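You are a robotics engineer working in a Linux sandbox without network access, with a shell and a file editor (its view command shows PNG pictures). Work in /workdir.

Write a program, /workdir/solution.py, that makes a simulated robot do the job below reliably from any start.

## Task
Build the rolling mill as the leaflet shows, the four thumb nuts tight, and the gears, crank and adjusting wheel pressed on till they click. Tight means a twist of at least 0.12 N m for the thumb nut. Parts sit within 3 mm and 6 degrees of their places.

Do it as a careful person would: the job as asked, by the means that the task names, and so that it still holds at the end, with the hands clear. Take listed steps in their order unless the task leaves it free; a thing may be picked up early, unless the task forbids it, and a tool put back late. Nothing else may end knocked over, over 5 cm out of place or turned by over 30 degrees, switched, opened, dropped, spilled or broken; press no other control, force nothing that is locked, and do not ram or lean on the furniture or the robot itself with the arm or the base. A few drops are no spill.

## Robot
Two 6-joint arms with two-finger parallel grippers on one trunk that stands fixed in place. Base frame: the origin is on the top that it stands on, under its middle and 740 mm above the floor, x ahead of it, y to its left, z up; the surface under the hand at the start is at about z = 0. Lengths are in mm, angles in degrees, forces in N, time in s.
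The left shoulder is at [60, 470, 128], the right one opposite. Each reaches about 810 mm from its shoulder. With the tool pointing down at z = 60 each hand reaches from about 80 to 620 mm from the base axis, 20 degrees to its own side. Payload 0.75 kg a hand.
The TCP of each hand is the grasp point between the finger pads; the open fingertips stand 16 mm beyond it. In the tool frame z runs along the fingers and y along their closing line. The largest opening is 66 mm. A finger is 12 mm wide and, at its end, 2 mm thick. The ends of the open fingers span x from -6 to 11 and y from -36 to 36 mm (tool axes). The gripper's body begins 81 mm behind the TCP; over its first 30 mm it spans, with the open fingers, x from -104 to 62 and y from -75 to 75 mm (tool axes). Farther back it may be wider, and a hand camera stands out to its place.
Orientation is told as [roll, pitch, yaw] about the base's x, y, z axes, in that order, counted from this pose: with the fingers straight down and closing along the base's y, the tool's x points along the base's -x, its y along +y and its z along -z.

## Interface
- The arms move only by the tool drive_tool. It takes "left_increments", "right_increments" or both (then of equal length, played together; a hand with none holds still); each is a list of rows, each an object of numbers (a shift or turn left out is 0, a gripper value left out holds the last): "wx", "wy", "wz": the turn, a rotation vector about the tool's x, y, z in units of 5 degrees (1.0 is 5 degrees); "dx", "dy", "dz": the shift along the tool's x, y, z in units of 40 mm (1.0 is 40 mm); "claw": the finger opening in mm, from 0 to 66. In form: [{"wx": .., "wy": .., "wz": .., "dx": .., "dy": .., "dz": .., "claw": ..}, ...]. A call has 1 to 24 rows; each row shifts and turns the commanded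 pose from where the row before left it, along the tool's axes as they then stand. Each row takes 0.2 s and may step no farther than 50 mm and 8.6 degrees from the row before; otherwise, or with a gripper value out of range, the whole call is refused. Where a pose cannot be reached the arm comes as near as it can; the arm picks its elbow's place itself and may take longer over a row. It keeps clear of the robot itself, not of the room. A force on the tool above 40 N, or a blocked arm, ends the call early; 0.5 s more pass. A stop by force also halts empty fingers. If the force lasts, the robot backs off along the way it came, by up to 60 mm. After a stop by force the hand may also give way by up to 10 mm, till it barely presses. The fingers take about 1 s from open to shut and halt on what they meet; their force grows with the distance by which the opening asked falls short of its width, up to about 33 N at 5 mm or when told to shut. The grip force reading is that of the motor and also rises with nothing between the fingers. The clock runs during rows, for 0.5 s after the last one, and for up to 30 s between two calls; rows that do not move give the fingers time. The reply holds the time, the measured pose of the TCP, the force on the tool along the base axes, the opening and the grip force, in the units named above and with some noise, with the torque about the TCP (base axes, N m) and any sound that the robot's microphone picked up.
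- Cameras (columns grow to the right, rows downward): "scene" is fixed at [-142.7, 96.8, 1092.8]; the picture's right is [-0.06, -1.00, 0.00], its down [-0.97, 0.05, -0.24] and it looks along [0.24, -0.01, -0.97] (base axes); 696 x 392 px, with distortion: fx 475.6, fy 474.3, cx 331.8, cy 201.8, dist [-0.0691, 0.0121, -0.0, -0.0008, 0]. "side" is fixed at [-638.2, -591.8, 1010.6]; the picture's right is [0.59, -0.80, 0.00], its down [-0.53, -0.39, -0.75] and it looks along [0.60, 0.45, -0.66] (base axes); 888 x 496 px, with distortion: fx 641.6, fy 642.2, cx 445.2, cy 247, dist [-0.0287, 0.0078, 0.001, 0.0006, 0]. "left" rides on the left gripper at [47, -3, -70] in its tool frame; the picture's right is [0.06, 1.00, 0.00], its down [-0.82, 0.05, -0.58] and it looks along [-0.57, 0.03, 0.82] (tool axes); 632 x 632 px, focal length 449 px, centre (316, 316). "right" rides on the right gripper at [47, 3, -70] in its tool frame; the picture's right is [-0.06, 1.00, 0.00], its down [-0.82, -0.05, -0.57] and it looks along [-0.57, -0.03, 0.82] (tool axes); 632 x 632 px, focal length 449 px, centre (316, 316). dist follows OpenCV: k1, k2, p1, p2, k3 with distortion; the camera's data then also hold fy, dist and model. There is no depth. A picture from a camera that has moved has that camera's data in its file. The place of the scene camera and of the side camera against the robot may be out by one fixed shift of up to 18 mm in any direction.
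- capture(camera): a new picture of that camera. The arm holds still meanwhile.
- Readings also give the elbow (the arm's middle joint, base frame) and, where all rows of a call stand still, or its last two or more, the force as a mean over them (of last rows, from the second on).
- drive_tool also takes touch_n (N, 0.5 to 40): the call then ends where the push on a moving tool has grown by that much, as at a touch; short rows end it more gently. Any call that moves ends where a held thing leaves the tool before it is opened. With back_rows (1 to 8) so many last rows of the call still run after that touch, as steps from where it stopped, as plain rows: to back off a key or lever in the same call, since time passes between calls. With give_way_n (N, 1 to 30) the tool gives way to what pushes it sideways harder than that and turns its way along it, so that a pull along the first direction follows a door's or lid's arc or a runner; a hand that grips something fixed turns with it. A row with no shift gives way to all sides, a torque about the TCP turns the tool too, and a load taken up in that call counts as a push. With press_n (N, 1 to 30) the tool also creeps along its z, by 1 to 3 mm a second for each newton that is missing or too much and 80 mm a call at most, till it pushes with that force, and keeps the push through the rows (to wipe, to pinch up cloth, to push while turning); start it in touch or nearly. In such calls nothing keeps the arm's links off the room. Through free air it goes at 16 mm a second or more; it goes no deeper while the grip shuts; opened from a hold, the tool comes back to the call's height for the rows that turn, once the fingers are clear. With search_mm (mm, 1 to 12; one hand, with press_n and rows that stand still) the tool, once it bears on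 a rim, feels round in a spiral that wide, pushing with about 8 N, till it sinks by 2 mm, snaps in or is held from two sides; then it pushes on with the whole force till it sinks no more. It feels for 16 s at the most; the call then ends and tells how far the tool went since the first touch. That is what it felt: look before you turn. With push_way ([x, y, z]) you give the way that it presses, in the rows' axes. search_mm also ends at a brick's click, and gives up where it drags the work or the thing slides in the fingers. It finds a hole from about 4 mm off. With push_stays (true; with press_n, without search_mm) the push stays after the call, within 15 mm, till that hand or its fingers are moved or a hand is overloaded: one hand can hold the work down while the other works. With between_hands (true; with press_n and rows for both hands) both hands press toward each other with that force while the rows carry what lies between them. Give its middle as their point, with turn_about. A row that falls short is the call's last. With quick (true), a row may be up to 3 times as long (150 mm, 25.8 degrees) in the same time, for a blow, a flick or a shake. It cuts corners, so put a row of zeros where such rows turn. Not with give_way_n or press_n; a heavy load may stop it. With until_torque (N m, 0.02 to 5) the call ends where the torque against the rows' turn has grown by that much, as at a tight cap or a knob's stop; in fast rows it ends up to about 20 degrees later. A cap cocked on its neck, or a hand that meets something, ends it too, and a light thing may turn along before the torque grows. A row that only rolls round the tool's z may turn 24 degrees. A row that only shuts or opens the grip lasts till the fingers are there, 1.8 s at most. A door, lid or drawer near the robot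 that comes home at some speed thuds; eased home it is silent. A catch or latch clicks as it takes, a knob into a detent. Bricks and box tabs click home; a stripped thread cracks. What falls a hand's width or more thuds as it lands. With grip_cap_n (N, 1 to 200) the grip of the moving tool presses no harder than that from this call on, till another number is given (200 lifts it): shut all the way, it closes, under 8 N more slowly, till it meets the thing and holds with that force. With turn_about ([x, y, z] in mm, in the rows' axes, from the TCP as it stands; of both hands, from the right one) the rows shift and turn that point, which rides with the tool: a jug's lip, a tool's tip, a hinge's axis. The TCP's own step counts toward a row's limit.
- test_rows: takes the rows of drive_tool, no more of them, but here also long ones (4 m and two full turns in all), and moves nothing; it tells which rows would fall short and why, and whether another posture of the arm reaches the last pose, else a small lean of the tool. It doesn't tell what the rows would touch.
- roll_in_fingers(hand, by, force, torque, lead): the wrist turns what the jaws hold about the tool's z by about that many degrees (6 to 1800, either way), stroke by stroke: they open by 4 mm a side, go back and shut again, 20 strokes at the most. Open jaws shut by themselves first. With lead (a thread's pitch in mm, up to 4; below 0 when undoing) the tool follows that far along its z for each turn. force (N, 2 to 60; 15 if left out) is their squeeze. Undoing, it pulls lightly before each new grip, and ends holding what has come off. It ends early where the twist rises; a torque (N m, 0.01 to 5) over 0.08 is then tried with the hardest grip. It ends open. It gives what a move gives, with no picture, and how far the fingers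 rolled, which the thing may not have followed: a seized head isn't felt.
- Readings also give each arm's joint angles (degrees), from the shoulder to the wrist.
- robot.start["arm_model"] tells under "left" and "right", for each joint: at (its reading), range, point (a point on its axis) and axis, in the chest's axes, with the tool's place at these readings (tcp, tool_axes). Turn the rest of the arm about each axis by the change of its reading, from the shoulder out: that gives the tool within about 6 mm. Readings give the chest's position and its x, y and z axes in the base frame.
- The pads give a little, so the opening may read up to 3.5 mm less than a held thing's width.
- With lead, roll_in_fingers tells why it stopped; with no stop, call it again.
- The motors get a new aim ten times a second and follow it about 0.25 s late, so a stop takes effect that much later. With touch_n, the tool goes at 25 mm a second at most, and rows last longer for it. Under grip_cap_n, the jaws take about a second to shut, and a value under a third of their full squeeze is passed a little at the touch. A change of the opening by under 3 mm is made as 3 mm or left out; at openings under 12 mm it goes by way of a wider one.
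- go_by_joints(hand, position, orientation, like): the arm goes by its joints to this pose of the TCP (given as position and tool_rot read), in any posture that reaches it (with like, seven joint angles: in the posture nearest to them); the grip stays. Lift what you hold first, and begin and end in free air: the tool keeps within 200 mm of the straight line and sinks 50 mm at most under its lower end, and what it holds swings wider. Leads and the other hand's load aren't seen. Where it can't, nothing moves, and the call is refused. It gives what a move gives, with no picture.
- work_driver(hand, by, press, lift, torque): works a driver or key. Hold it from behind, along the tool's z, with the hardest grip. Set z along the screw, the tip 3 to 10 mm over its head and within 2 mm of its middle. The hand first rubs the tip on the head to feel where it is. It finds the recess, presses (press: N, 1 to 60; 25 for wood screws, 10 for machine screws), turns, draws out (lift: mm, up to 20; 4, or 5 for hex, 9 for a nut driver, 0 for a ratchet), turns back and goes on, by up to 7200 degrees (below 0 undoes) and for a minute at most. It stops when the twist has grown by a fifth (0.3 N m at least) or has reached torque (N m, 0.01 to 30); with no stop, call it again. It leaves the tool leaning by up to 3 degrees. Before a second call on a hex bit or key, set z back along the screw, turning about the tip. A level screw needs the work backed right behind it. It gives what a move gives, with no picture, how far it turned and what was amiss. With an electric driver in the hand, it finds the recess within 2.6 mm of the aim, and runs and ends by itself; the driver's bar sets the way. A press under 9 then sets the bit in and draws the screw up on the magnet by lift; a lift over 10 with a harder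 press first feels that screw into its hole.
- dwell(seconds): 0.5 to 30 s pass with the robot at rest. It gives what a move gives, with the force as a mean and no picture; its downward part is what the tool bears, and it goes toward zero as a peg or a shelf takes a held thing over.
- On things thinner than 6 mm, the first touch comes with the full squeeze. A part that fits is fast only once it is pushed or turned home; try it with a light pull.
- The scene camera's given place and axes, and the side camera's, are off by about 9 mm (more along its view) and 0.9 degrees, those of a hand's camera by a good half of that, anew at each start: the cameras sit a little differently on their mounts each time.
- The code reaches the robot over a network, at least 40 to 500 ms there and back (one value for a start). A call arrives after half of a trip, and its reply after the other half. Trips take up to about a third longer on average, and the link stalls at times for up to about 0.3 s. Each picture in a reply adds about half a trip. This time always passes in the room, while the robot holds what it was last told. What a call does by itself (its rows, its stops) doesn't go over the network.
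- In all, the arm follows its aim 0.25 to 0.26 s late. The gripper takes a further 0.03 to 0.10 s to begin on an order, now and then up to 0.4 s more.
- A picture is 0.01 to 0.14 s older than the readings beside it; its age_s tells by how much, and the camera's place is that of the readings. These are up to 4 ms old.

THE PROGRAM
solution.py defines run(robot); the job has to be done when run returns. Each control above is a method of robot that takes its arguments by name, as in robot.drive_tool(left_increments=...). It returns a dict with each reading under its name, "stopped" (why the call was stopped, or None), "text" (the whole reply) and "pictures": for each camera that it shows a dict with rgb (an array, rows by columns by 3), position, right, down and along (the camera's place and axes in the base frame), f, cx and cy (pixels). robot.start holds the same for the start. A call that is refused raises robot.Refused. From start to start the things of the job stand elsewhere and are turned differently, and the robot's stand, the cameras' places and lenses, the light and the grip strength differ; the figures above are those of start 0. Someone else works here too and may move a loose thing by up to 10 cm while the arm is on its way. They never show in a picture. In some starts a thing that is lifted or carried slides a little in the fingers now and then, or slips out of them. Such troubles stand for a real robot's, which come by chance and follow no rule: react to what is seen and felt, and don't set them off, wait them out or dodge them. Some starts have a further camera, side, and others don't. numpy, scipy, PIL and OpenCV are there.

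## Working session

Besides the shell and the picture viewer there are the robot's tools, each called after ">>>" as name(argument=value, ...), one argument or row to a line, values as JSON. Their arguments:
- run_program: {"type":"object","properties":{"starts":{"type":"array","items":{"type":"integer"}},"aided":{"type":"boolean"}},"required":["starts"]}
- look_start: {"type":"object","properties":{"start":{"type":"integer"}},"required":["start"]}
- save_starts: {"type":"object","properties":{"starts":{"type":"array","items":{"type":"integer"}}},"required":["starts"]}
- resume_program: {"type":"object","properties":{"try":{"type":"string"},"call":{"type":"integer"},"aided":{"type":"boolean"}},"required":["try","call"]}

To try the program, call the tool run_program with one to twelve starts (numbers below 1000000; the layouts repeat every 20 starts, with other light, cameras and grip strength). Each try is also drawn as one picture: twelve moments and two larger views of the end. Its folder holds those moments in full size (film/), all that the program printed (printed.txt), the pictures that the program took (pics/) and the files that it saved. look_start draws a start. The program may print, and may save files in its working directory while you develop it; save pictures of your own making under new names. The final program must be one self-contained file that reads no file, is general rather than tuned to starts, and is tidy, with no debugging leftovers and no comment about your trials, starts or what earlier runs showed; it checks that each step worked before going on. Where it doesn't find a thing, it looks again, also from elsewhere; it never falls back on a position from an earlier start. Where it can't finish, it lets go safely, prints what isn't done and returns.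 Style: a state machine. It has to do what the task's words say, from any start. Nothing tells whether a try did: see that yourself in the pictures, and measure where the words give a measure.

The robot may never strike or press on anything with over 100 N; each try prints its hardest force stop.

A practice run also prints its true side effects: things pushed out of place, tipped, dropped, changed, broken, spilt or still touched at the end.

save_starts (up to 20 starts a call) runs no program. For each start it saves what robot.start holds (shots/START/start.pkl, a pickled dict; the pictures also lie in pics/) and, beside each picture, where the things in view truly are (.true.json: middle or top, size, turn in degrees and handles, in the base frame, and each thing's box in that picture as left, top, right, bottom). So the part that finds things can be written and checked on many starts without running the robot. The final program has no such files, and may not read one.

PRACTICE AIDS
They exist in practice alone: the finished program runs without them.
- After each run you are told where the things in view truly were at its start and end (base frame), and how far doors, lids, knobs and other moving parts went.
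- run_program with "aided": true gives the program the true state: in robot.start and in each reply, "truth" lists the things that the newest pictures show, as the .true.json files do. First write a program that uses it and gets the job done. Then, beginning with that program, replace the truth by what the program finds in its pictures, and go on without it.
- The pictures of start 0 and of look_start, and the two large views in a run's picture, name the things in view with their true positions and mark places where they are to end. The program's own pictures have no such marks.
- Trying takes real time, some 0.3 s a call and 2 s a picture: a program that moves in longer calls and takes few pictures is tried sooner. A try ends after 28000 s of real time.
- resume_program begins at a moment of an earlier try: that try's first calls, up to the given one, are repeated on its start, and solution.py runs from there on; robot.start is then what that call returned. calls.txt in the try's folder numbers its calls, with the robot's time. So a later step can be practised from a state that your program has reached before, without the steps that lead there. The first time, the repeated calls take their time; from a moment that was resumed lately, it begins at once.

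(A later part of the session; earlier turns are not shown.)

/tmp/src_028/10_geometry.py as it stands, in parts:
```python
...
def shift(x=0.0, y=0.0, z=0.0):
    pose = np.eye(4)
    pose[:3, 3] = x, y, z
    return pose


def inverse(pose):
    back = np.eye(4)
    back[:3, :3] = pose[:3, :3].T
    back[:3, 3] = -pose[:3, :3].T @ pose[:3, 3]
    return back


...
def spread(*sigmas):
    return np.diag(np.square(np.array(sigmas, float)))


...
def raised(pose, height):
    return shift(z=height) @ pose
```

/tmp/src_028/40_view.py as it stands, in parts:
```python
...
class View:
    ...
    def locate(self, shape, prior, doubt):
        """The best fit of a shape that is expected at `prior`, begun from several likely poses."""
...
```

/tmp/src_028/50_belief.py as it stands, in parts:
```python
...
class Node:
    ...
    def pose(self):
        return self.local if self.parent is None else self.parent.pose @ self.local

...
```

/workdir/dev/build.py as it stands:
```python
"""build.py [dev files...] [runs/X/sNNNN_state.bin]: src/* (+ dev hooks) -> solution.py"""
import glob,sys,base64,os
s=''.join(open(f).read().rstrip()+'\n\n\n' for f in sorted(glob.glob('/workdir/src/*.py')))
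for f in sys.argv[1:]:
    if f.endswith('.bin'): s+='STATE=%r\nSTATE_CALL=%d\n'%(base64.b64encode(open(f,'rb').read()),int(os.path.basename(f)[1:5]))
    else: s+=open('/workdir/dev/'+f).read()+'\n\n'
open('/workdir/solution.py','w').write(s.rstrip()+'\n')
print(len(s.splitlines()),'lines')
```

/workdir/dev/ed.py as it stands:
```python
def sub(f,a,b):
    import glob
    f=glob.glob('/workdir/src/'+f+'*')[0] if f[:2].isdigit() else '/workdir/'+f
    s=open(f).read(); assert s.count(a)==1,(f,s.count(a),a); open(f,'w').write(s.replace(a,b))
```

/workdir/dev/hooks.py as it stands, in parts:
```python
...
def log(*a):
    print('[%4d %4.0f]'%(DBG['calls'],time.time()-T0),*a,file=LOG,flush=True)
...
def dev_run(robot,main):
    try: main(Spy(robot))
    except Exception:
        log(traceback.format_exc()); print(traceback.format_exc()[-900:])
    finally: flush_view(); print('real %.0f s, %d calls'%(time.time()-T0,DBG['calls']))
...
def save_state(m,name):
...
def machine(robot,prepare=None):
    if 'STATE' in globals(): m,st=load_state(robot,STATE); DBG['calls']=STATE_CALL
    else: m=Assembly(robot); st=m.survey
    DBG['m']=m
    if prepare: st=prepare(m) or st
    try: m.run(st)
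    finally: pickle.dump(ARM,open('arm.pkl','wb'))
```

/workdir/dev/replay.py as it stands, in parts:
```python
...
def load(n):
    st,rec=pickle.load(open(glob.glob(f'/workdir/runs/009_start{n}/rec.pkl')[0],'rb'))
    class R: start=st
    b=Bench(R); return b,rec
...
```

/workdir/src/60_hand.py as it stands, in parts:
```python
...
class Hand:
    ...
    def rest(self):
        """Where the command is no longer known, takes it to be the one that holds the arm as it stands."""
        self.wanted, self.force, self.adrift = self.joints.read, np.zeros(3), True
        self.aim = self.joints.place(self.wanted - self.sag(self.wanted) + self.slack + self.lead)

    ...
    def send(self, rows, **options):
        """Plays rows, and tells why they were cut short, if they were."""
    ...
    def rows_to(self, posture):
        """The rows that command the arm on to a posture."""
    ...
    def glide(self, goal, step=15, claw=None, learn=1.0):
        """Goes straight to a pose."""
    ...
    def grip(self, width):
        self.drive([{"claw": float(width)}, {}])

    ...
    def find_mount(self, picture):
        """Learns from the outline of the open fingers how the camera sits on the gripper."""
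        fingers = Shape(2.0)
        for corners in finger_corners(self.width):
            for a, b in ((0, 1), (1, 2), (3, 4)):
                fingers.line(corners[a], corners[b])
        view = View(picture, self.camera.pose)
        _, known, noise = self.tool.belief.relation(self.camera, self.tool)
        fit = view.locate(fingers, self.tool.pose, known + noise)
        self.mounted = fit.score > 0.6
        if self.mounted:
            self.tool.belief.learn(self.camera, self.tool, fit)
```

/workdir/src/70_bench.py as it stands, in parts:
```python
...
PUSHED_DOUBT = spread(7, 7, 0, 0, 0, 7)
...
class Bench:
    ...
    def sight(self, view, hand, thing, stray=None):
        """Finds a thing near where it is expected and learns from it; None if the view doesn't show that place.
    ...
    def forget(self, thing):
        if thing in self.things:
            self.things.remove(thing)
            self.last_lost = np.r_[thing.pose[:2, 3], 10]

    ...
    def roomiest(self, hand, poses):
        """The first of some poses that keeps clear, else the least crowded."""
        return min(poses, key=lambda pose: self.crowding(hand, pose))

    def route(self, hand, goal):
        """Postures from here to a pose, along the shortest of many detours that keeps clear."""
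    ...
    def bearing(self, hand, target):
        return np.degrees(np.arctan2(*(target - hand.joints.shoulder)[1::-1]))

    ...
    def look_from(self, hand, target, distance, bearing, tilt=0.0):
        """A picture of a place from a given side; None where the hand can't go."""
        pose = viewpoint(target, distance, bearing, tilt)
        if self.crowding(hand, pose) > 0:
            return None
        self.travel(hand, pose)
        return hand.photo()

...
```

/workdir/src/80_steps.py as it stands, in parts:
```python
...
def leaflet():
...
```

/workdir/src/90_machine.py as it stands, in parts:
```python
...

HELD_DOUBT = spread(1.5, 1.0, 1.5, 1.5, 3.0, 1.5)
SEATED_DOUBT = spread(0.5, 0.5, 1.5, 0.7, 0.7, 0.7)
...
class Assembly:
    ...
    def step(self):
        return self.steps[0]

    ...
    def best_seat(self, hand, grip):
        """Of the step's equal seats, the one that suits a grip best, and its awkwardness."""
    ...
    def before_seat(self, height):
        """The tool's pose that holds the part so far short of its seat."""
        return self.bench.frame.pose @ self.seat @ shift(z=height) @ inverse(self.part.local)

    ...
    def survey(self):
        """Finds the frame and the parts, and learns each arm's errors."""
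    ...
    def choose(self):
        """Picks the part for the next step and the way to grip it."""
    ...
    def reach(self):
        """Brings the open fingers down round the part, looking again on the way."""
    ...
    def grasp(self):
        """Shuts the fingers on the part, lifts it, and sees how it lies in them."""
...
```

View /tmp/a.png

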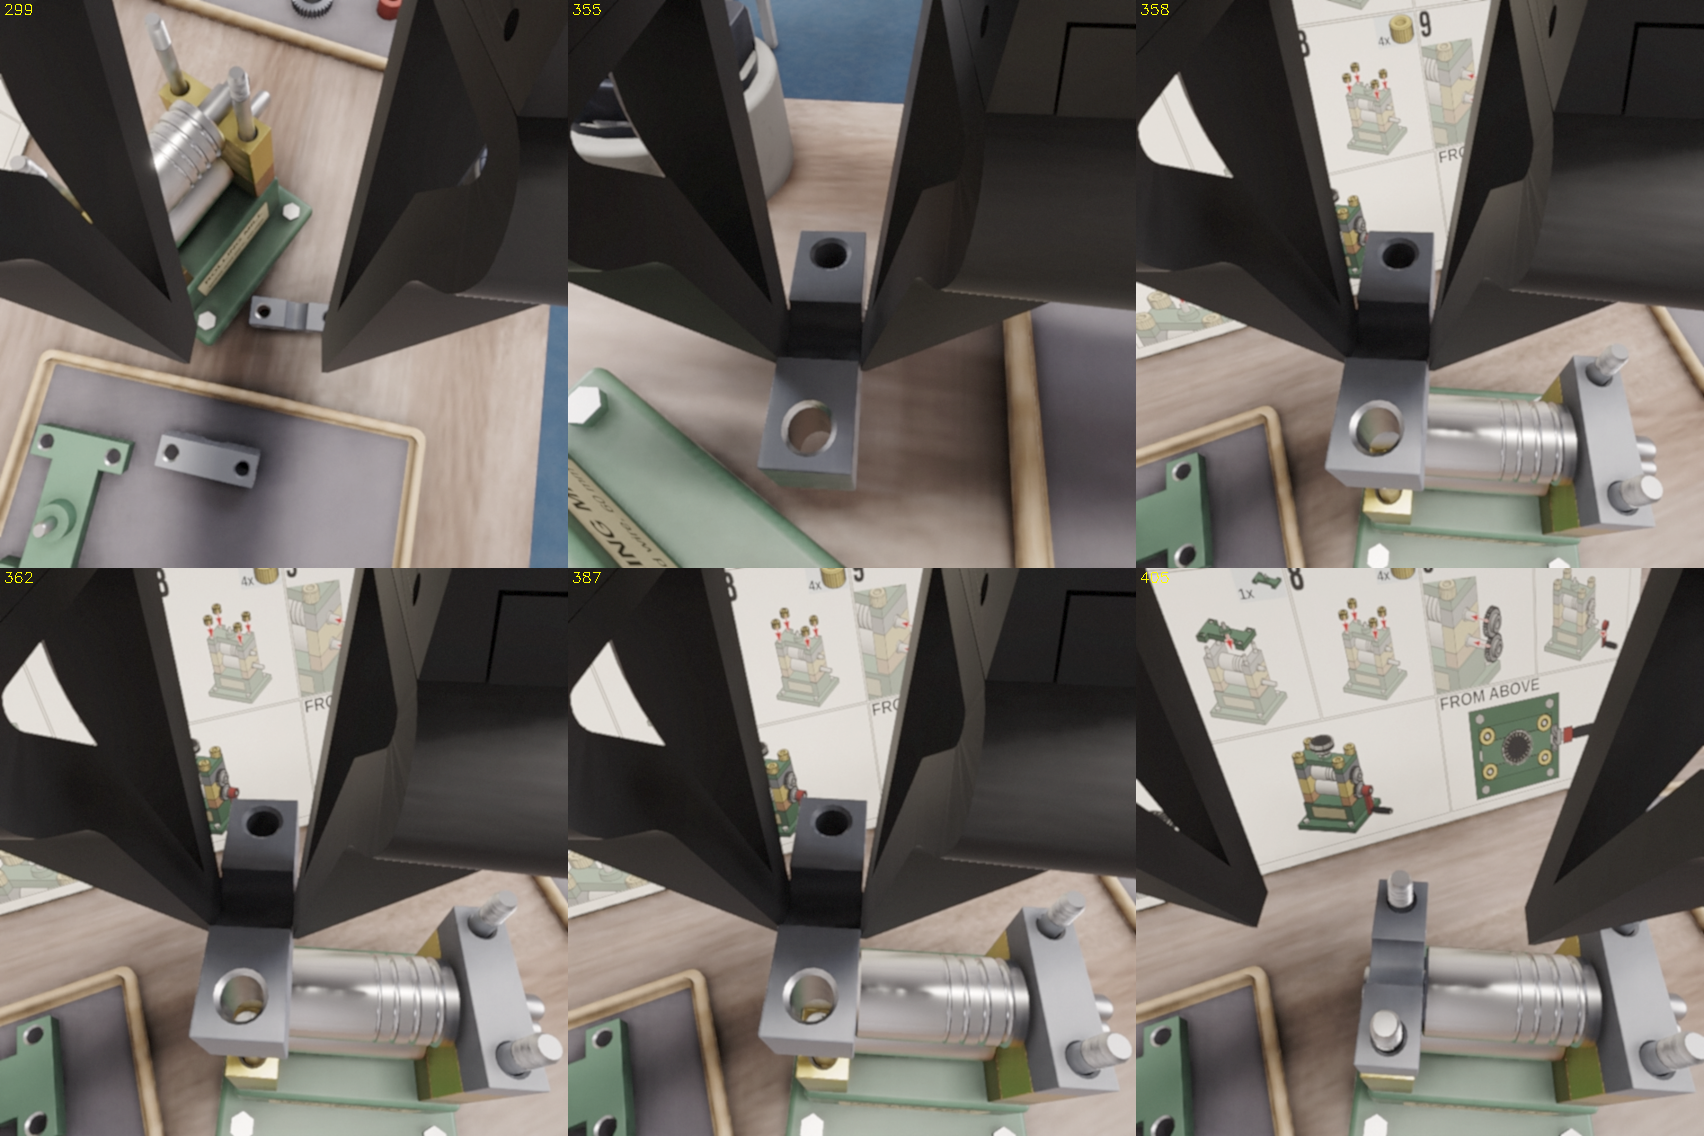

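View /tmp/b.png

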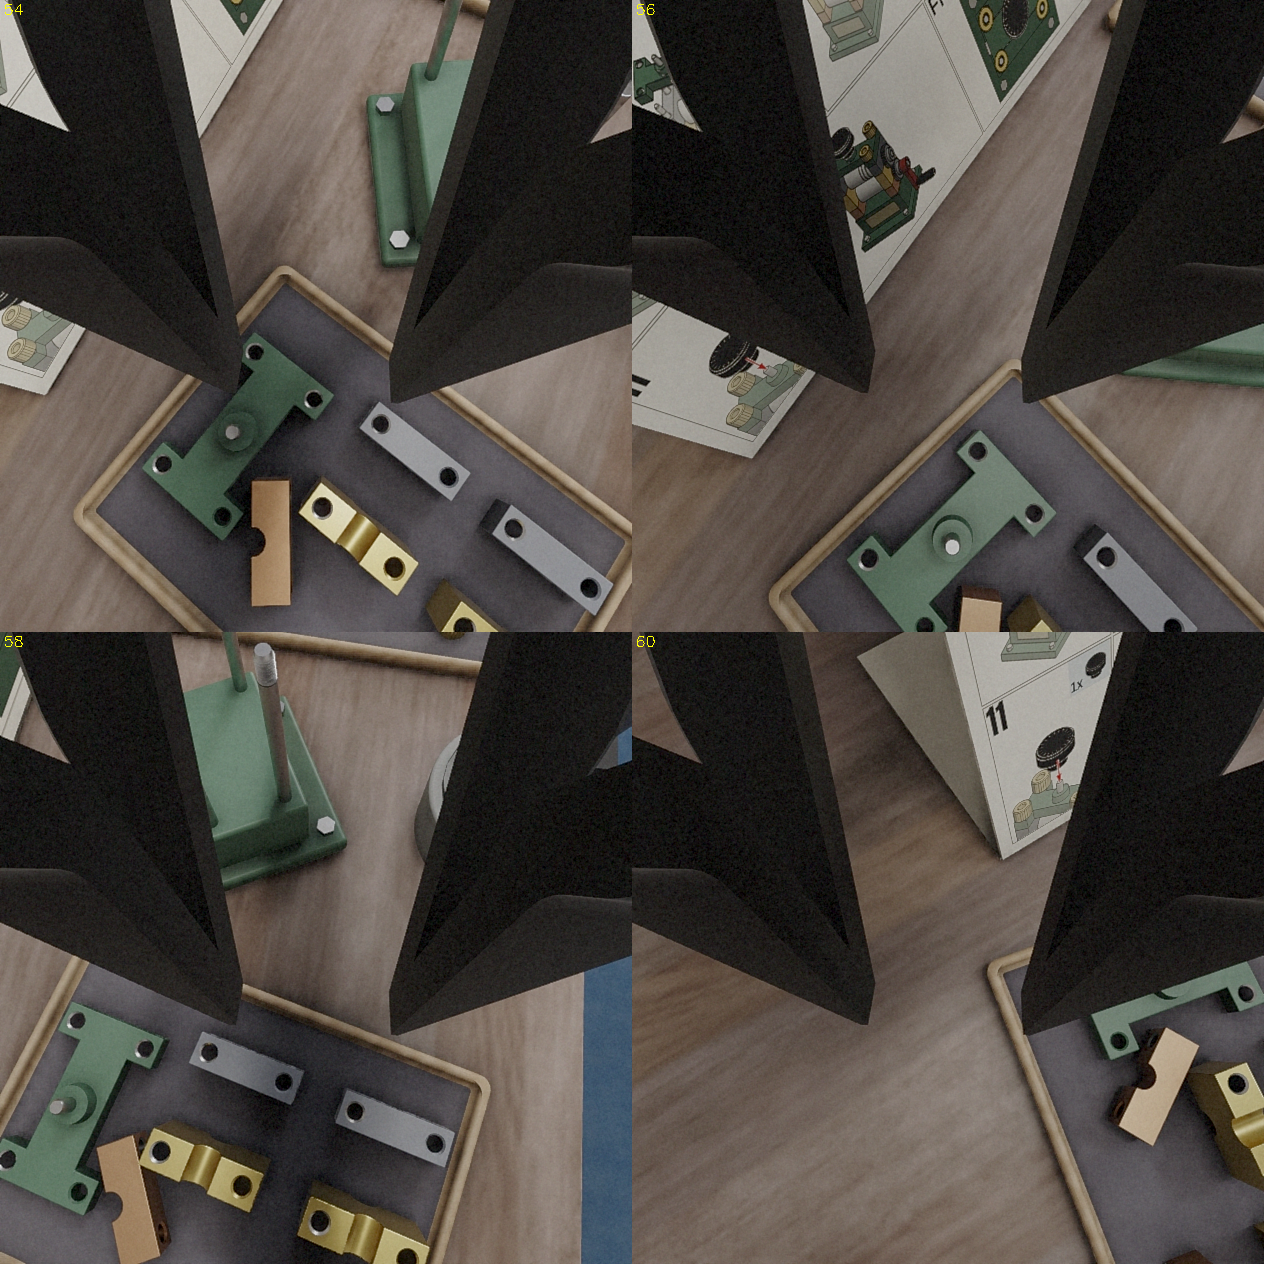

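```bash
cd /workdir; grep -h "left the tool" runs/028_start{42,46,55}/log.txt | grep SETBACK | cut -c1-140; python3 -c "
import json;d=json.load(open('shots/0/pics/000_scene.true.json'));print(json.dumps(d)[:1500])"; cat dev/x_skip.py; cat dev/mock.py; cat runs/030_start66/printed.txt | tail -5
```

```text
[ 442 1492] SETBACK grasp thumb nut Setback('the right arm was stopped: stopped in row 3 (right hand): the held thing left the tool; the com
[ 801 2783] SETBACK grasp thumb nut Setback('the left arm was stopped: stopped in row 3 (left hand): the held thing left the tool; the comma
[1120 5176] SETBACK grasp thumb nut Setback('the right arm was stopped: stopped in row 3 (right hand): the held thing left the tool; the com
{"time_s": 0.0, "things": [{"name": "mill frame", "centre": [129.0, 60.0, 73.0], "size": [124.0, 110.0, 145.0], "yaw": -80.0, "tilt": 0, "foot_top_z": [0.0, 145.0], "box": [313, 155, 375, 217]}, {"name": "bottom bearing", "centre": [68.0, 297.0, 16.0], "size": [18.0, 60.0, 20.0], "yaw": -90.0, "tilt": 0, "foot_top_z": [6.0, 26.0], "box": [236, 204, 245, 232]}, {"name": "bottom bearing", "centre": [153.0, 297.0, 16.0], "size": [18.0, 60.0, 20.0], "yaw": -90.0, "tilt": 0, "foot_top_z": [6.0, 26.0], "box": [236, 168, 245, 195]}, {"name": "spacer bearing", "centre": [68.0, 245.0, 23.0], "size": [18.0, 60.0, 33.0], "yaw": -90.0, "tilt": 0, "foot_top_z": [6.0, 39.0], "box": [258, 202, 268, 231]}, {"name": "spacer bearing", "centre": [153.0, 245.0, 23.0], "size": [18.0, 60.0, 33.0], "yaw": -90.0, "tilt": 0, "foot_top_z": [6.0, 39.0], "box": [258, 165, 267, 194]}, {"name": "pressure block", "centre": [67.0, 193.0, 17.0], "size": [18.0, 60.0, 21.0], "yaw": -90.0, "tilt": 0, "foot_top_z": [6.0, 27.0], "box": [281, 202, 291, 230]}, {"name": "pressure block", "centre":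 [152.0, 193.0, 17.0], "size": [18.0, 60.0, 21.0], "yaw": -90.0, "tilt": 0, "foot_top_z": [6.0, 27.0], "box": [281, 166, 290, 194]}, {"name": "plain roller", "centre": [210.0, -248.0, 22.0], "size": [32.0, 32.0, 134.0], "yaw": -5.0, "tilt": 90, "foot_top_z": [5.0, 39.0], "box": [444, 140, 502, 156]}, {"name": "grooved roller", "centre": [276.0, -246.0, 22.0], "size": [32.0, 32.0, 117.0], "yaw": -5.0, "tilt": 90, "foot_top_z
def run(robot):
    def prep(m):
        m.steps=m.steps[:1]+[s for s in m.steps[1:] if s.kind is not NUT]
        m.seat=m.step.seat@turn(Z,heading(m.seat))
        DBG['halt']=lambda m: m.setbacks>=2
    dev_run(robot,lambda r: machine(r,prep))
"""dry run on a kinematic mock: reach, clearance and code errors on all layouts"""
import glob,json,sys,time
exec(''.join(open(f).read()+'\n\n' for f in sorted(glob.glob('/workdir/src/*.py'))))
np.set_printoptions(precision=1,suppress=True,linewidth=200)
import pickle
DBG={'last':{'t':0,'left_wrist_force':0,'right_wrist_force':0}}
def log(*a): pass
NAMES={k.name:k for k in STOCK}
def layout(n):
    seen={}
    for f in sorted(glob.glob(f'/workdir/shots/{n}/pics/*.true.json')):
        for t in json.load(open(f))['things']: seen[(t['name'],tuple(t['centre']))]=t
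    out=[]; gears=[]
    for t in seen.values():
        x,y,_=t['centre']
        if t['name']=='mill frame': out.append((FRAME,shift(x,y,0)@turn(Z,t['yaw'])))
        else:
            k=NAMES[t['name']]; yaw=t['yaw']
            if k in(PLAIN,GROOVED): yaw=(yaw%90)-180 if (yaw%90)>45 else (yaw%90)-90; T=shift(x,y,22)@turn(Z,yaw)@shift(-15 if k is PLAIN else -6)
            else: T=shift(x,y,6)@turn(Z,yaw)
            out.append((k,T))
            if k is GEAR: gears.append(T)
    g=max(gears,key=lambda T:T[1,3]); ref=inverse(shift(154.1,-167.4,6)@turn(Z,-96.5))
    out+=[(CRANK,g@ref@shift(91.1,-174.5,6)@turn(Z,-96.5)),(WHEEL,g@ref@shift(134.5,-304.3,6))]
    return out
class Robot:
    Refused=type('Refused',(Exception,),{})
    def __init__(s,n): s.start=pickle.load(open(f'/workdir/shots/{n}/start.pkl','rb')); s.n=0
    def reply(s,text=''):
        s.n+=1; r={'stopped':None,'text':text+'heard: click'}
        for side,h in s.m.bench.hands.items():
            q=h.wanted; T=h.joints.place(q)
            r[side+'_joint angles']=np.insert(q,2,0); r[side+'_position']=T[:3,3]; r[side+'_tool_rot']=Rotation.from_matrix((T@DOWNWARD)[:3,:3]).as_euler('xyz',degrees=True)
            r[side+'_wrist_force']=r[side+'_wrist_torque']=[0,0,0]; r[side+'_grip_width']=s.w.get(side,66)
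        return r
    w={}
    def drive_tool(s,**k):
        for side in('left','right'):
            for row in k.get(side+'_increments',[]):
                if 'claw' in row: s.w[side]=row['claw'] or HOLDS[s.m.part.kind].width
        return s.reply()
    def dwell(s,**k): return s.reply()
    def go_by_joints(s,**k): return s.reply()
    def roll_in_fingers(s,**k): return s.reply('the twist rose tight')
Bench.view=lambda s,h,shot=None:None
Hand.photo=lambda s:(None,None)
Bench.sight=lambda s,*a,**k:True
old_route=Bench.route
def route(s,hand,goal):
    p=old_route(s,hand,goal); c=s.clearances(hand,p,hand.hull()); e=s.clearances(hand,[hand.wanted,p[-1]],hand.hull()).min(0)
    short=np.minimum(e-1,MARGIN)-c.min(0)
    if c.min()<7: NOTES.append('route %s %s col%d gap %.0f (ends %.0f)'%(M.state,M.step.kind.name[:6] if M.steps else '',c.min(0).argmin(),c.min(),e[c.min(0).argmin()]))
    return p
Bench.route=route
if __name__=='__main__':
  verbose='-v' in sys.argv
  for n in [int(a) for a in sys.argv[1:] if a!='-v'] or range(20):
    r=Robot(n); M=r.m=Assembly(r); b=M.bench; NOTES=[]; t0=time.time(); M.state='park'
    for k,T in layout(n): b.things.append(Thing(b.belief,k)); b.things[-1].local=T
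    b.frame=[t for t in b.things if t.kind is FRAME][0]
    for h in b.hands.values(): b.park(h)
    M.hand=b.hands['left']; st=M.choose; minq3=180
    while st:
        M.state=st.__name__; h=M.hand; minq3=min(minq3,h.wanted[2])
        if M.state in('grasp','release','screw'):
            c=b.clearances(h,[h.wanted],h.hull(HOLDS[M.part.kind].width+(14 if M.state=='grasp' else 10))[:len(BODY)+24],M.part)[0]
            c[1]+=6
            if verbose: print(' ',M.state,M.step.kind.name,h.side,'q',h.wanted.round(0),'gap %.1f col %d'%(c.min(),c.argmin()),'body %.0f'%b.clearances(h,[h.wanted],BODY)[0].min())
            elif c.min()<(-2.5 if M.state=='release' else 2) or c[2:5].min()<7: NOTES.append('%s %s gap %.1f col%d'%(M.state,M.step.kind.name[:6],c.min(),c.argmin()))
        if M.state=='grasp' and M.part.kind in(GEAR,CRANK,WHEEL): NOTES.append('%s%.0f'%(M.part.kind.name[0],np.degrees(np.arccos(-M.grip[2,2]))))
        if M.state=='insert' and M.step.manner=='press' and M.part.kind is not WHEEL: NOTES.append('q45 %.0f %.0f'%tuple(h.wanted[3:5]))
        if M.state=='stroke':
            sw=tuple(map(int,M.sweep(h)))
            if sw!=(-160,160) or h.rolled>-100: NOTES.append('sweep %s from %.0f'%(sw,h.rolled))
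            M.part.local=M.seat; M.fast=True; st=M.release
        try: st=st()
        except Setback as e: NOTES.append('SETBACK %s %s %s'%(M.state,M.step.kind.name,e)); break
    print(n,b.frame.pose[:2,3],'%.0f'%heading(b.frame.pose),'calls',r.n,'q3 %.0f'%minq3,'%.0fs'%(time.time()-t0),NOTES,flush=True)
Setback in choose: there is no bottom bearing within reach
Setback in choose: there is no bottom bearing within reach
Setback in choose: there is no bottom bearing within reach
Not done: bottom bearing, plain roller, spacer bearing, spacer bearing, grooved roller, pressure block, pressure block, yoke, thumb nut, thumb nut, thumb nut, thumb nut, gear, gear, crank, adjusting wheel
real 2511 s, 274 calls
```

```bash
cd /workdir; cat > dev/x_drop.py <<'E'
import json
def let_fall(m,rng):
    """dev only: carry as usual, but open the fingers on the way"""
    bench,hand=m.bench,m.hand
    m.seat=m.best_seat(hand,inverse(m.part.local))[1]
    goal=bench.roomiest(hand,[m.before_seat(m.step.reach+s) for s in (28,22,16,11,6)])
    path=bench.route(hand,goal); k=int(min(rng.integers(3,8),len(path)-3)); rows=[]
    for posture in path[:k+3]: rows+=hand.rows_to(posture)
    rows[min(k,len(rows)-2)]['claw']=min(hand.width+12,66); hand.send(rows); log('LET FALL',m.part.kind.name,'row',k,'at',m.part.pose[:3,3])
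def prep(m):
    rng=np.random.default_rng(int(m.robot.start['pictures']['scene']['rgb'].sum()))
    m.survey(); steps=leaflet()
    for order in (rng.permutation([0,1,3,6,7,8]),rng.permutation([2,11,12,11,13,14,15,16])):
        for i in order:
            m.steps=[steps[i]]
            try:
                m.choose(); m.reach(); m.grasp(); let_fall(m,rng)
                m.hand.rest(); m.hand.held=None; m.bench.forget(m.part); m.hand.grip(66)
                spot=m.bench.last_lost; n=0
                for swing,distance in itertools.product((0,40,-40,80,-80),(270,)):
                    shot=m.bench.look_from(m.hand,spot,distance,m.bench.bearing(m.hand,spot)+swing,-22)
                    if shot is None: continue
                    view=m.bench.view(m.hand,shot)
                    for t in m.bench.things: m.bench.sight(view,m.hand,t,PUSHED_DOUBT if t is not m.bench.frame else None)
                    save_state(m,'search'); json.dump(dict(kind=m.part.kind.name,truth=DBG['truth']),open('t%04d.json'%DBG['calls'],'w')); n+=1
                    if n==2: break
            except (Setback,m.robot.Refused) as e:
                log('skip',e); h=m.hand; h.rest(); h.grip(66); h.held=None; h.glide(raised(h.tool.pose,40))
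    m.steps=[]; return m.finish
def run(robot): dev_run(robot,lambda r: machine(r,prep))
E
python3 - <<'E'
exec(open('/workdir/dev/ed.py').read())
sub('60','''        fit = view.locate(fingers, self.tool.pose, known + noise)
        self.mounted = fit.score > 0.6
''','''        starts = [self.tool.pose @ shift(*offset) for offset in itertools.product((-9, 0, 9), repeat=3)]
        rough = max((view.locate(fingers, start, 0.5 * (known + noise)) for start in starts), key=lambda fit: fit.score)
        fit = view.fit(fingers, self.tool.pose, known + noise, rough.pose, (1.5, 1, 1, 0.8))
        self.mounted = fit.score > 0.68
''')
sub('90','HELD_DOUBT = spread(1.5, 1.0, 1.5,','HELD_DOUBT = spread(1.5, 0.4, 1.5,')
E
python3 dev/build.py hooks.py x_drop.py
```

```text
1974 lines
```

>>> run_program(
  starts=[64,66,69,77,61,72,75,78],
  aided=true,
)

```text
start 64: the program ran to its end; ended at 507 s after 300 calls; force stops 0; side effects: none; picture: runs/031_start64/film.png
truly, at the start (base frame, mm): mill frame middle [131.0, 22.0, 73.0], turned -70.0 degrees; bottom bearing middle [91.0, 281.0, 16.0], turned -88.0 degrees; bottom bearing middle [176.0, 284.0, 16.0], turned -88.0 degrees; spacer bearing middle [93.0, 229.0, 23.0], turned -88.0 degrees; spacer bearing middle [178.0, 232.0, 23.0], turned -88.0 degrees; pressure block middle [95.0, 177.0, 17.0], turned -88.0 degrees; pressure block middle [180.0, 180.0, 17.0], turned -88.0 degrees; plain roller middle [215.0, -223.0, 22.0], turned 3.0 degrees; grooved roller middle [280.0, -211.0, 22.0], turned 3.0 degrees; yoke middle [259.0, 236.0, 22.0], turned -88.0 degrees; thumb nut middle [28.0, -148.0, 13.0], turned -87.0 degrees; thumb nut middle [31.0, -200.0, 13.0], turned -87.0 degrees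; thumb nut middle [33.0, -252.0, 13.0], turned -87.0 degrees; thumb nut middle [36.0, -304.0, 13.0], turned -87.0 degrees; gear middle [144.0, -147.0, 13.0], turned -87.0 degrees; gear middle [148.0, -213.0, 13.0], turned -87.0 degrees
truly, at the end (base frame, mm): mill frame middle [131.0, 22.0, 73.0], turned -70.0 degrees; bottom bearing middle [129.0, 185.0, 15.0], turned 85.0 degrees; bottom bearing middle [185.0, 285.0, 15.0], turned 95.0 degrees; spacer bearing middle [93.0, 229.0, 23.0], turned -88.0 degrees; spacer bearing middle [188.0, 190.0, 23.0], turned -109.0 degrees; pressure block middle [99.0, 122.0, 9.0], turned -25.0 degrees; pressure block middle [181.0, 109.0, 11.0], turned 81.0 degrees; plain roller middle [215.0, -223.0, 22.0], turned 3.0 degrees; grooved roller middle [279.0, -211.0, 22.0], turned 3.0 degrees; yoke middle [255.0, 166.0, 27.0], turned -83.0 degrees; thumb nut middle [75.0, -127.0, 13.0], turned -74.0 degrees; thumb nut middle [54.0, -165.0, 13.0], turned -58.0 degrees; thumb nut middle [43.0, -185.0, 13.0], turned -62.0 degrees; thumb nut middle [36.0, -304.0, 13.0], turned -87.0 degrees; gear middle [139.0, -96.0, 12.0], turned -29.0 degrees; gear middle [249.0, -163.0, 13.0], turned -85.0 degrees
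The rolling mill is built.
real 838 s, 300 calls

start 66: the program ran to its end; ended at 425 s after 240 calls; force stops 0; side effects: none; picture: runs/031_start66/film.png
truly, at the start (base frame, mm): mill frame middle [169.0, -2.0, 73.0], turned -61.0 degrees; bottom bearing middle [70.0, 294.0, 16.0], turned -103.0 degrees; bottom bearing middle [153.0, 275.0, 16.0], turned -103.0 degrees; spacer bearing middle [58.0, 243.0, 23.0], turned -103.0 degrees; spacer bearing middle [141.0, 224.0, 23.0], turned -103.0 degrees; pressure block middle [47.0, 192.0, 17.0], turned -103.0 degrees; pressure block middle [130.0, 174.0, 17.0], turned -103.0 degrees; plain roller middle [216.0, -251.0, 22.0], turned -3.0 degrees; grooved roller middle [282.0, -246.0, 22.0], turned -3.0 degrees; yoke middle [220.0, 207.0, 22.0], turned -103.0 degrees; thumb nut middle [38.0, -158.0, 13.0], turned -93.0 degrees; thumb nut middle [35.0, -210.0, 13.0], turned -93.0 degrees; thumb nut middle [33.0, -262.0, 13.0], turned -93.0 degrees; thumb nut middle [30.0, -314.0, 13.0], turned -93.0 degrees; gear middle [154.0, -169.0, 13.0], turned -93.0 degrees; gear middle [150.0, -235.0, 13.0], turned -93.0 degrees
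truly, at the end (base frame, mm): mill frame middle [169.0, -2.0, 73.0], turned -61.0 degrees; bottom bearing middle [140.0, 182.0, 16.0], turned -88.0 degrees; bottom bearing middle [197.0, 185.0, 15.0], turned -74.0 degrees; spacer bearing middle [58.0, 243.0, 23.0], turned -103.0 degrees; spacer bearing middle [157.0, 154.0, 32.0], turned -122.0 degrees; pressure block middle [59.0, 92.0, 11.0], turned 98.0 degrees; pressure block middle [140.0, 140.0, 22.0], turned -129.0 degrees; plain roller middle [232.0, -176.0, 24.0], turned 9.0 degrees; grooved roller middle [282.0, -246.0, 22.0], turned -3.0 degrees; yoke middle [230.0, 160.0, 29.0], turned -96.0 degrees; thumb nut middle [38.0, -158.0, 13.0], turned -93.0 degrees; thumb nut middle [35.0, -210.0, 13.0], turned -93.0 degrees; thumb nut middle [109.0, -144.0, 13.0], turned -6.0 degrees; thumb nut middle [30.0, -314.0, 13.0], turned -93.0 degrees; gear middle [154.0, -169.0, 13.0], turned -93.0 degrees; gear middle [150.0, -235.0, 13.0], turned -93.0 degrees
The rolling mill is built.
real 698 s, 240 calls

start 69: the program ran to its end; ended at 623 s after 300 calls; force stops 0; side effects: none; picture: runs/031_start69/film.png
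truly, at the start (base frame, mm): mill frame middle [188.0, 47.0, 73.0], turned -114.0 degrees; bottom bearing middle [59.0, 295.0, 16.0], turned -90.0 degrees; bottom bearing middle [144.0, 296.0, 16.0], turned -90.0 degrees; spacer bearing middle [59.0, 243.0, 23.0], turned -90.0 degrees; spacer bearing middle [144.0, 244.0, 23.0], turned -90.0 degrees; pressure block middle [59.0, 191.0, 17.0], turned -90.0 degrees; pressure block middle [144.0, 192.0, 17.0], turned -90.0 degrees; plain roller middle [204.0, -255.0, 22.0], turned -9.0 degrees; grooved roller middle [270.0, -256.0, 22.0], turned -9.0 degrees; yoke middle [225.0, 244.0, 22.0], turned -90.0 degrees; thumb nut middle [36.0, -145.0, 13.0], turned -99.0 degrees; thumb nut middle [28.0, -196.0, 13.0], turned -99.0 degrees; thumb nut middle [20.0, -247.0, 13.0], turned -99.0 degrees; thumb nut middle [12.0, -299.0, 13.0], turned -99.0 degrees; gear middle [150.0, -166.0, 13.0], turned -99.0 degrees; gear middle [140.0, -232.0, 13.0], turned -99.0 degrees
truly, at the end (base frame, mm): mill frame middle [188.0, 47.0, 73.0], turned -114.0 degrees; bottom bearing middle [142.0, 221.0, 16.0], turned 83.0 degrees; bottom bearing middle [181.0, 242.0, 22.0], turned 156.0 degrees; spacer bearing middle [59.0, 243.0, 23.0], turned -90.0 degrees; spacer bearing middle [166.0, 202.0, 34.0], turned -76.0 degrees; pressure block middle [109.0, 185.0, 15.0], turned 150.0 degrees; pressure block middle [164.0, 169.0, 15.0], turned -52.0 degrees; plain roller middle [272.0, -123.0, 19.0], turned 173.0 degrees; grooved roller middle [270.0, -256.0, 22.0], turned -9.0 degrees; yoke middle [235.0, 197.0, 29.0], turned -95.0 degrees; thumb nut middle [165.0, -76.0, 10.0], turned -166.0 degrees; thumb nut middle [56.0,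 -169.0, 13.0], turned -87.0 degrees; thumb nut middle [58.0, -150.0, 16.0], turned -16.0 degrees; thumb nut middle [12.0, -299.0, 13.0], turned -99.0 degrees; gear middle [138.0, -26.0, 7.0], turned 66.0 degrees; gear middle [219.0, -158.0, 13.0], turned -113.0 degrees
The rolling mill is built.
real 892 s, 300 calls

start 77: the program ran to its end; ended at 245 s after 81 calls; force stops 1, the hardest at 57 N; side effects: none; picture: runs/031_start77/film.png
truly, at the start (base frame, mm): mill frame middle [141.0, 29.0, 73.0], turned -95.0 degrees; bottom bearing middle [98.0, 302.0, 16.0], turned -94.0 degrees; bottom bearing middle [182.0, 296.0, 16.0], turned -94.0 degrees; spacer bearing middle [94.0, 250.0, 23.0], turned -94.0 degrees; spacer bearing middle [179.0, 244.0, 23.0], turned -94.0 degrees; pressure block middle [90.0, 198.0, 17.0], turned -94.0 degrees; pressure block middle [175.0, 192.0, 17.0], turned -94.0 degrees; plain roller middle [206.0, -224.0, 22.0], turned 3.0 degrees; grooved roller middle [270.0, -212.0, 22.0], turned 3.0 degrees; yoke middle [260.0, 238.0, 22.0], turned -94.0 degrees; thumb nut middle [19.0, -151.0, 13.0], turned -87.0 degrees; thumb nut middle [22.0, -203.0, 13.0], turned -87.0 degrees; thumb nut middle [24.0, -255.0, 13.0], turned -87.0 degrees; thumb nut middle [27.0, -307.0, 13.0], turned -87.0 degrees; gear middle [135.0, -149.0, 13.0], turned -87.0 degrees; gear middle [138.0, -215.0, 13.0], turned -87.0 degrees
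truly, at the end (base frame, mm): mill frame middle [141.0, 29.0, 73.0], turned -95.0 degrees; bottom bearing middle [98.0, 300.0, 16.0], turned -94.0 degrees; bottom bearing middle [196.0, 212.0, 15.0], turned -102.0 degrees; spacer bearing middle [94.0, 248.0, 23.0], turned -94.0 degrees; spacer bearing middle [196.0, 163.0, 23.0], turned -93.0 degrees; pressure block middle [91.0, 196.0, 17.0], turned -94.0 degrees; pressure block middle [176.0, 190.0, 17.0], turned -94.0 degrees; plain roller middle [206.0, -224.0, 22.0], turned 3.0 degrees; grooved roller middle [270.0, -212.0, 22.0], turned 3.0 degrees; yoke middle [260.0, 237.0, 22.0], turned -94.0 degrees; thumb nut middle [19.0, -151.0, 13.0], turned -87.0 degrees; thumb nut middle [22.0, -203.0, 13.0], turned -87.0 degrees; thumb nut middle [24.0, -255.0, 13.0], turned -87.0 degrees; thumb nut middle [27.0, -307.0, 13.0], turned -87.0 degrees; gear middle [135.0, -149.0, 13.0], turned -87.0 degrees; gear middle [138.0, -215.0, 13.0], turned -87.0 degrees
]; log('   grip',w,'->',self.width,DBG['last'].get(self.side+'_gripper_force'),tips(m) if DBG.get('state') in('lift','regrip') else '')
    ~~~^^^^^^^^
  File "solution.py", line 968, in grip
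    self.drive([{"claw": float(width)}, {}])
    ~~~~~~~~~~^^^^^^^^^^^^^^^^^^^^^^^^^^^^^^
  File "solution.py", line 1827, in <lambda>
    old=getattr(cls,name); setattr(cls,name,lambda *a,**k: fn(old,*a,**k)); return fn
                                                           ~~^^^^^^^^^^^^
  File "solution.py", line 1872, in _
    try: return old(self,*a,**k)
                ~~~^^^^^^^^^^^^^
  File "solution.py", line 882, in drive
    raise Setback(f"the {self.side} arm was stopped: {stop}")
<run_path>.Setback: the left arm was stopped: stopped in row 1 (left hand): the force on the tool passed its limit at 57 N (the readings are from after the stop); the commanded pose is now the measured one

real 454 s, 81 calls

start 61: the program ran to its end; ended at 503 s after 303 calls; force stops 0; side effects: none; picture: runs/031_start61/film.png
truly, at the start (base frame, mm): mill frame middle [203.0, 16.0, 73.0], turned -117.0 degrees; bottom bearing middle [55.0, 284.0, 16.0], turned -82.0 degrees; bottom bearing middle [139.0, 296.0, 16.0], turned -82.0 degrees; spacer bearing middle [62.0, 232.0, 23.0], turned -82.0 degrees; spacer bearing middle [146.0, 244.0, 23.0], turned -82.0 degrees; pressure block middle [70.0, 181.0, 17.0], turned -82.0 degrees; pressure block middle [154.0, 193.0, 17.0], turned -82.0 degrees; plain roller middle [213.0, -228.0, 22.0], turned 1.0 degrees; grooved roller middle [278.0, -218.0, 22.0], turned 1.0 degrees; yoke middle [227.0, 256.0, 22.0], turned -82.0 degrees; thumb nut middle [29.0, -148.0, 13.0], turned -89.0 degrees; thumb nut middle [30.0, -200.0, 13.0], turned -89.0 degrees; thumb nut middle [31.0, -252.0, 13.0], turned -89.0 degrees; thumb nut middle [32.0, -304.0, 13.0], turned -89.0 degrees; gear middle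 [145.0, -150.0, 13.0], turned -89.0 degrees; gear middle [146.0, -216.0, 13.0], turned -89.0 degrees
truly, at the end (base frame, mm): mill frame middle [203.0, 16.0, 73.0], turned -117.0 degrees; bottom bearing middle [132.0, 186.0, 16.0], turned 163.0 degrees; bottom bearing middle [154.0, 269.0, 15.0], turned -69.0 degrees; spacer bearing middle [62.0, 232.0, 23.0], turned -82.0 degrees; spacer bearing middle [183.0, 124.0, 9.0], turned -100.0 degrees; pressure block middle [103.0, 101.0, 11.0], turned 119.0 degrees; pressure block middle [159.0, 74.0, 19.0], turned -160.0 degrees; plain roller middle [246.0, -178.0, 22.0], turned -21.0 degrees; grooved roller middle [277.0, -219.0, 22.0], turned -1.0 degrees; yoke middle [247.0, 172.0, 29.0], turned -92.0 degrees; thumb nut middle [64.0, -112.0, 20.0], turned -69.0 degrees; thumb nut middle [51.0, -170.0, 13.0], turned -63.0 degrees; thumb nut middle [44.0, -218.0, 13.0], turned -81.0 degrees; thumb nut middle [32.0, -304.0, 13.0], turned -89.0 degrees; gear middle [224.0, -131.0, 13.0], turned -107.0 degrees; gear middle [175.0, -126.0, 17.0], turned -108.0 degrees
The rolling mill is built.
real 803 s, 303 calls

start 72: the program ran to its end; ended at 583 s after 297 calls; force stops 0; side effects: none; picture: runs/031_start72/film.png
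truly, at the start (base frame, mm): mill frame middle [172.0, 46.0, 73.0], turned -116.0 degrees; bottom bearing middle [67.0, 297.0, 16.0], turned -85.0 degrees; bottom bearing middle [152.0, 304.0, 16.0], turned -85.0 degrees; spacer bearing middle [71.0, 245.0, 23.0], turned -85.0 degrees; spacer bearing middle [156.0, 252.0, 23.0], turned -85.0 degrees; pressure block middle [76.0, 193.0, 17.0], turned -85.0 degrees; pressure block middle [160.0, 200.0, 17.0], turned -85.0 degrees; plain roller middle [186.0, -246.0, 22.0], turned 0.0 degrees; grooved roller middle [251.0, -238.0, 22.0], turned 0.0 degrees; yoke middle [237.0, 259.0, 22.0], turned -85.0 degrees; thumb nut middle [4.0, -162.0, 13.0], turned -90.0 degrees; thumb nut middle [3.0, -214.0, 13.0], turned -90.0 degrees; thumb nut middle [3.0, -266.0, 13.0], turned -90.0 degrees; thumb nut middle [3.0, -318.0, 13.0], turned -90.0 degrees; gear middle [120.0, -166.0, 13.0], turned -90.0 degrees; gear middle [119.0, -232.0, 13.0], turned -90.0 degrees
truly, at the end (base frame, mm): mill frame middle [172.0, 46.0, 73.0], turned -116.0 degrees; bottom bearing middle [88.0, 197.0, 15.0], turned 97.0 degrees; bottom bearing middle [186.0, 195.0, 16.0], turned -99.0 degrees; spacer bearing middle [71.0, 245.0, 23.0], turned -85.0 degrees; spacer bearing middle [175.0, 146.0, 24.0], turned -107.0 degrees; pressure block middle [79.0, 97.0, 11.0], turned 82.0 degrees; pressure block middle [160.0, 132.0, 11.0], turned -107.0 degrees; plain roller middle [186.0, -246.0, 22.0], turned 0.0 degrees; grooved roller middle [257.0, -170.0, 22.0], turned -4.0 degrees; yoke middle [246.0, 208.0, 26.0], turned -90.0 degrees; thumb nut middle [44.0, -163.0, 13.0], turned -64.0 degrees; thumb nut middle [43.0, -141.0, 13.0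], turned -66.0 degrees; thumb nut middle [28.0, -197.0, 13.0], turned -68.0 degrees; thumb nut middle [2.0, -318.0, 13.0], turned -90.0 degrees; gear middle [137.0, -161.0, 13.0], turned -86.0 degrees; gear middle [111.0, -93.0, 7.0], turned 110.0 degrees
The rolling mill is built.
real 864 s, 297 calls

start 75: the program ran to its end; ended at 612 s after 282 calls; force stops 0; side effects: none; picture: runs/031_start75/film.png
truly, at the start (base frame, mm): mill frame middle [134.0, 11.0, 73.0], turned -88.0 degrees; bottom bearing middle [58.0, 293.0, 16.0], turned -87.0 degrees; bottom bearing middle [143.0, 297.0, 16.0], turned -87.0 degrees; spacer bearing middle [61.0, 241.0, 23.0], turned -87.0 degrees; spacer bearing middle [146.0, 245.0, 23.0], turned -87.0 degrees; pressure block middle [63.0, 189.0, 17.0], turned -87.0 degrees; pressure block middle [148.0, 193.0, 17.0], turned -87.0 degrees; plain roller middle [192.0, -231.0, 22.0], turned 6.0 degrees; grooved roller middle [255.0, -217.0, 22.0], turned 6.0 degrees; yoke middle [226.0, 249.0, 22.0], turned -87.0 degrees; thumb nut middle [1.0, -166.0, 13.0], turned -84.0 degrees; thumb nut middle [6.0, -218.0, 13.0], turned -84.0 degrees; thumb nut middle [12.0, -270.0, 13.0], turned -84.0 degrees; thumb nut middle [17.0, -322.0, 13.0], turned -84.0 degrees; gear middle [117.0, -159.0, 13.0], turned -84.0 degrees; gear middle [124.0, -225.0, 13.0], turned -84.0 degrees
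truly, at the end (base frame, mm): mill frame middle [134.0, 11.0, 73.0], turned -88.0 degrees; bottom bearing middle [56.0, 267.0, 15.0], turned -82.0 degrees; bottom bearing middle [176.0, 213.0, 15.0], turned -84.0 degrees; spacer bearing middle [61.0, 241.0, 23.0], turned -87.0 degrees; spacer bearing middle [162.0, 177.0, 15.0], turned -84.0 degrees; pressure block middle [101.0, 106.0, 11.0], turned -158.0 degrees; pressure block middle [152.0, 135.0, 11.0], turned -86.0 degrees; plain roller middle [199.0, -97.0, 26.0], turned -8.0 degrees; grooved roller middle [255.0, -216.0, 22.0], turned 6.0 degrees; yoke middle [234.0, 158.0, 29.0], turned -87.0 degrees; thumb nut middle [43.0, -76.0, 10.0], turned 9.0 degrees; thumb nut middle [44.0, -155.0, 13.0], turned -61.0 degrees; thumb nut middle [73.0, -166.0, 13.0], turned -46.0 degrees; thumb nut middle [17.0, -322.0, 13.0], turned -84.0 degrees; gear middle [128.0, -146.0, 13.0], turned -77.0 degrees; gear middle [66.0, -267.0, 13.0], turned -91.0 degrees
The rolling mill is built.
real 851 s, 282 calls

start 78: the program ran to its end; ended at 563 s after 262 calls; force stops 0; side effects: none; picture: runs/031_start78/film.png
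truly, at the start (base frame, mm): mill frame middle [202.0, 39.0, 73.0], turned -115.0 degrees; bottom bearing middle [60.0, 303.0, 16.0], turned -94.0 degrees; bottom bearing middle [145.0, 297.0, 16.0], turned -94.0 degrees; spacer bearing middle [57.0, 251.0, 23.0], turned -94.0 degrees; spacer bearing middle [141.0, 245.0, 23.0], turned -94.0 degrees; pressure block middle [53.0, 199.0, 17.0], turned -94.0 degrees; pressure block middle [138.0, 193.0, 17.0], turned -94.0 degrees; plain roller middle [197.0, -234.0, 22.0], turned 3.0 degrees; grooved roller middle [261.0, -222.0, 22.0], turned 3.0 degrees; yoke middle [222.0, 240.0, 22.0], turned -94.0 degrees; thumb nut middle [10.0, -160.0, 13.0], turned -87.0 degrees; thumb nut middle [12.0, -212.0, 13.0], turned -87.0 degrees; thumb nut middle [15.0, -264.0, 13.0], turned -87.0 degrees; thumb nut middle [18.0, -316.0, 13.0], turned -87.0 degrees; gear middle [126.0, -158.0, 13.0], turned -87.0 degrees; gear middle [129.0, -224.0, 13.0], turned -87.0 degrees
truly, at the end (base frame, mm): mill frame middle [202.0, 39.0, 73.0], turned -115.0 degrees; bottom bearing middle [141.0, 215.0, 15.0], turned -74.0 degrees; bottom bearing middle [186.0, 192.0, 29.0], turned -94.0 degrees; spacer bearing middle [57.0, 251.0, 23.0], turned -94.0 degrees; spacer bearing middle [172.0, 165.0, 23.0], turned -94.0 degrees; pressure block middle [103.0, 113.0, 11.0], turned -100.0 degrees; pressure block middle [138.0, 194.0, 17.0], turned -94.0 degrees; plain roller middle [219.0, -96.0, 25.0], turned -16.0 degrees; grooved roller middle [261.0, -222.0, 22.0], turned 3.0 degrees; yoke middle [237.0, 188.0, 29.0], turned -98.0 degrees; thumb nut middle [52.0, -135.0, 17.0], turned 129.0 degrees; thumb nut middle [12.0, -212.0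, 13.0], turned -87.0 degrees; thumb nut middle [33.0, -209.0, 13.0], turned -64.0 degrees; thumb nut middle [18.0, -316.0, 13.0], turned -87.0 degrees; gear middle [125.0, -160.0, 13.0], turned -90.0 degrees; gear middle [129.0, -224.0, 13.0], turned -87.0 degrees
The rolling mill is built.
real 828 s, 262 calls
```

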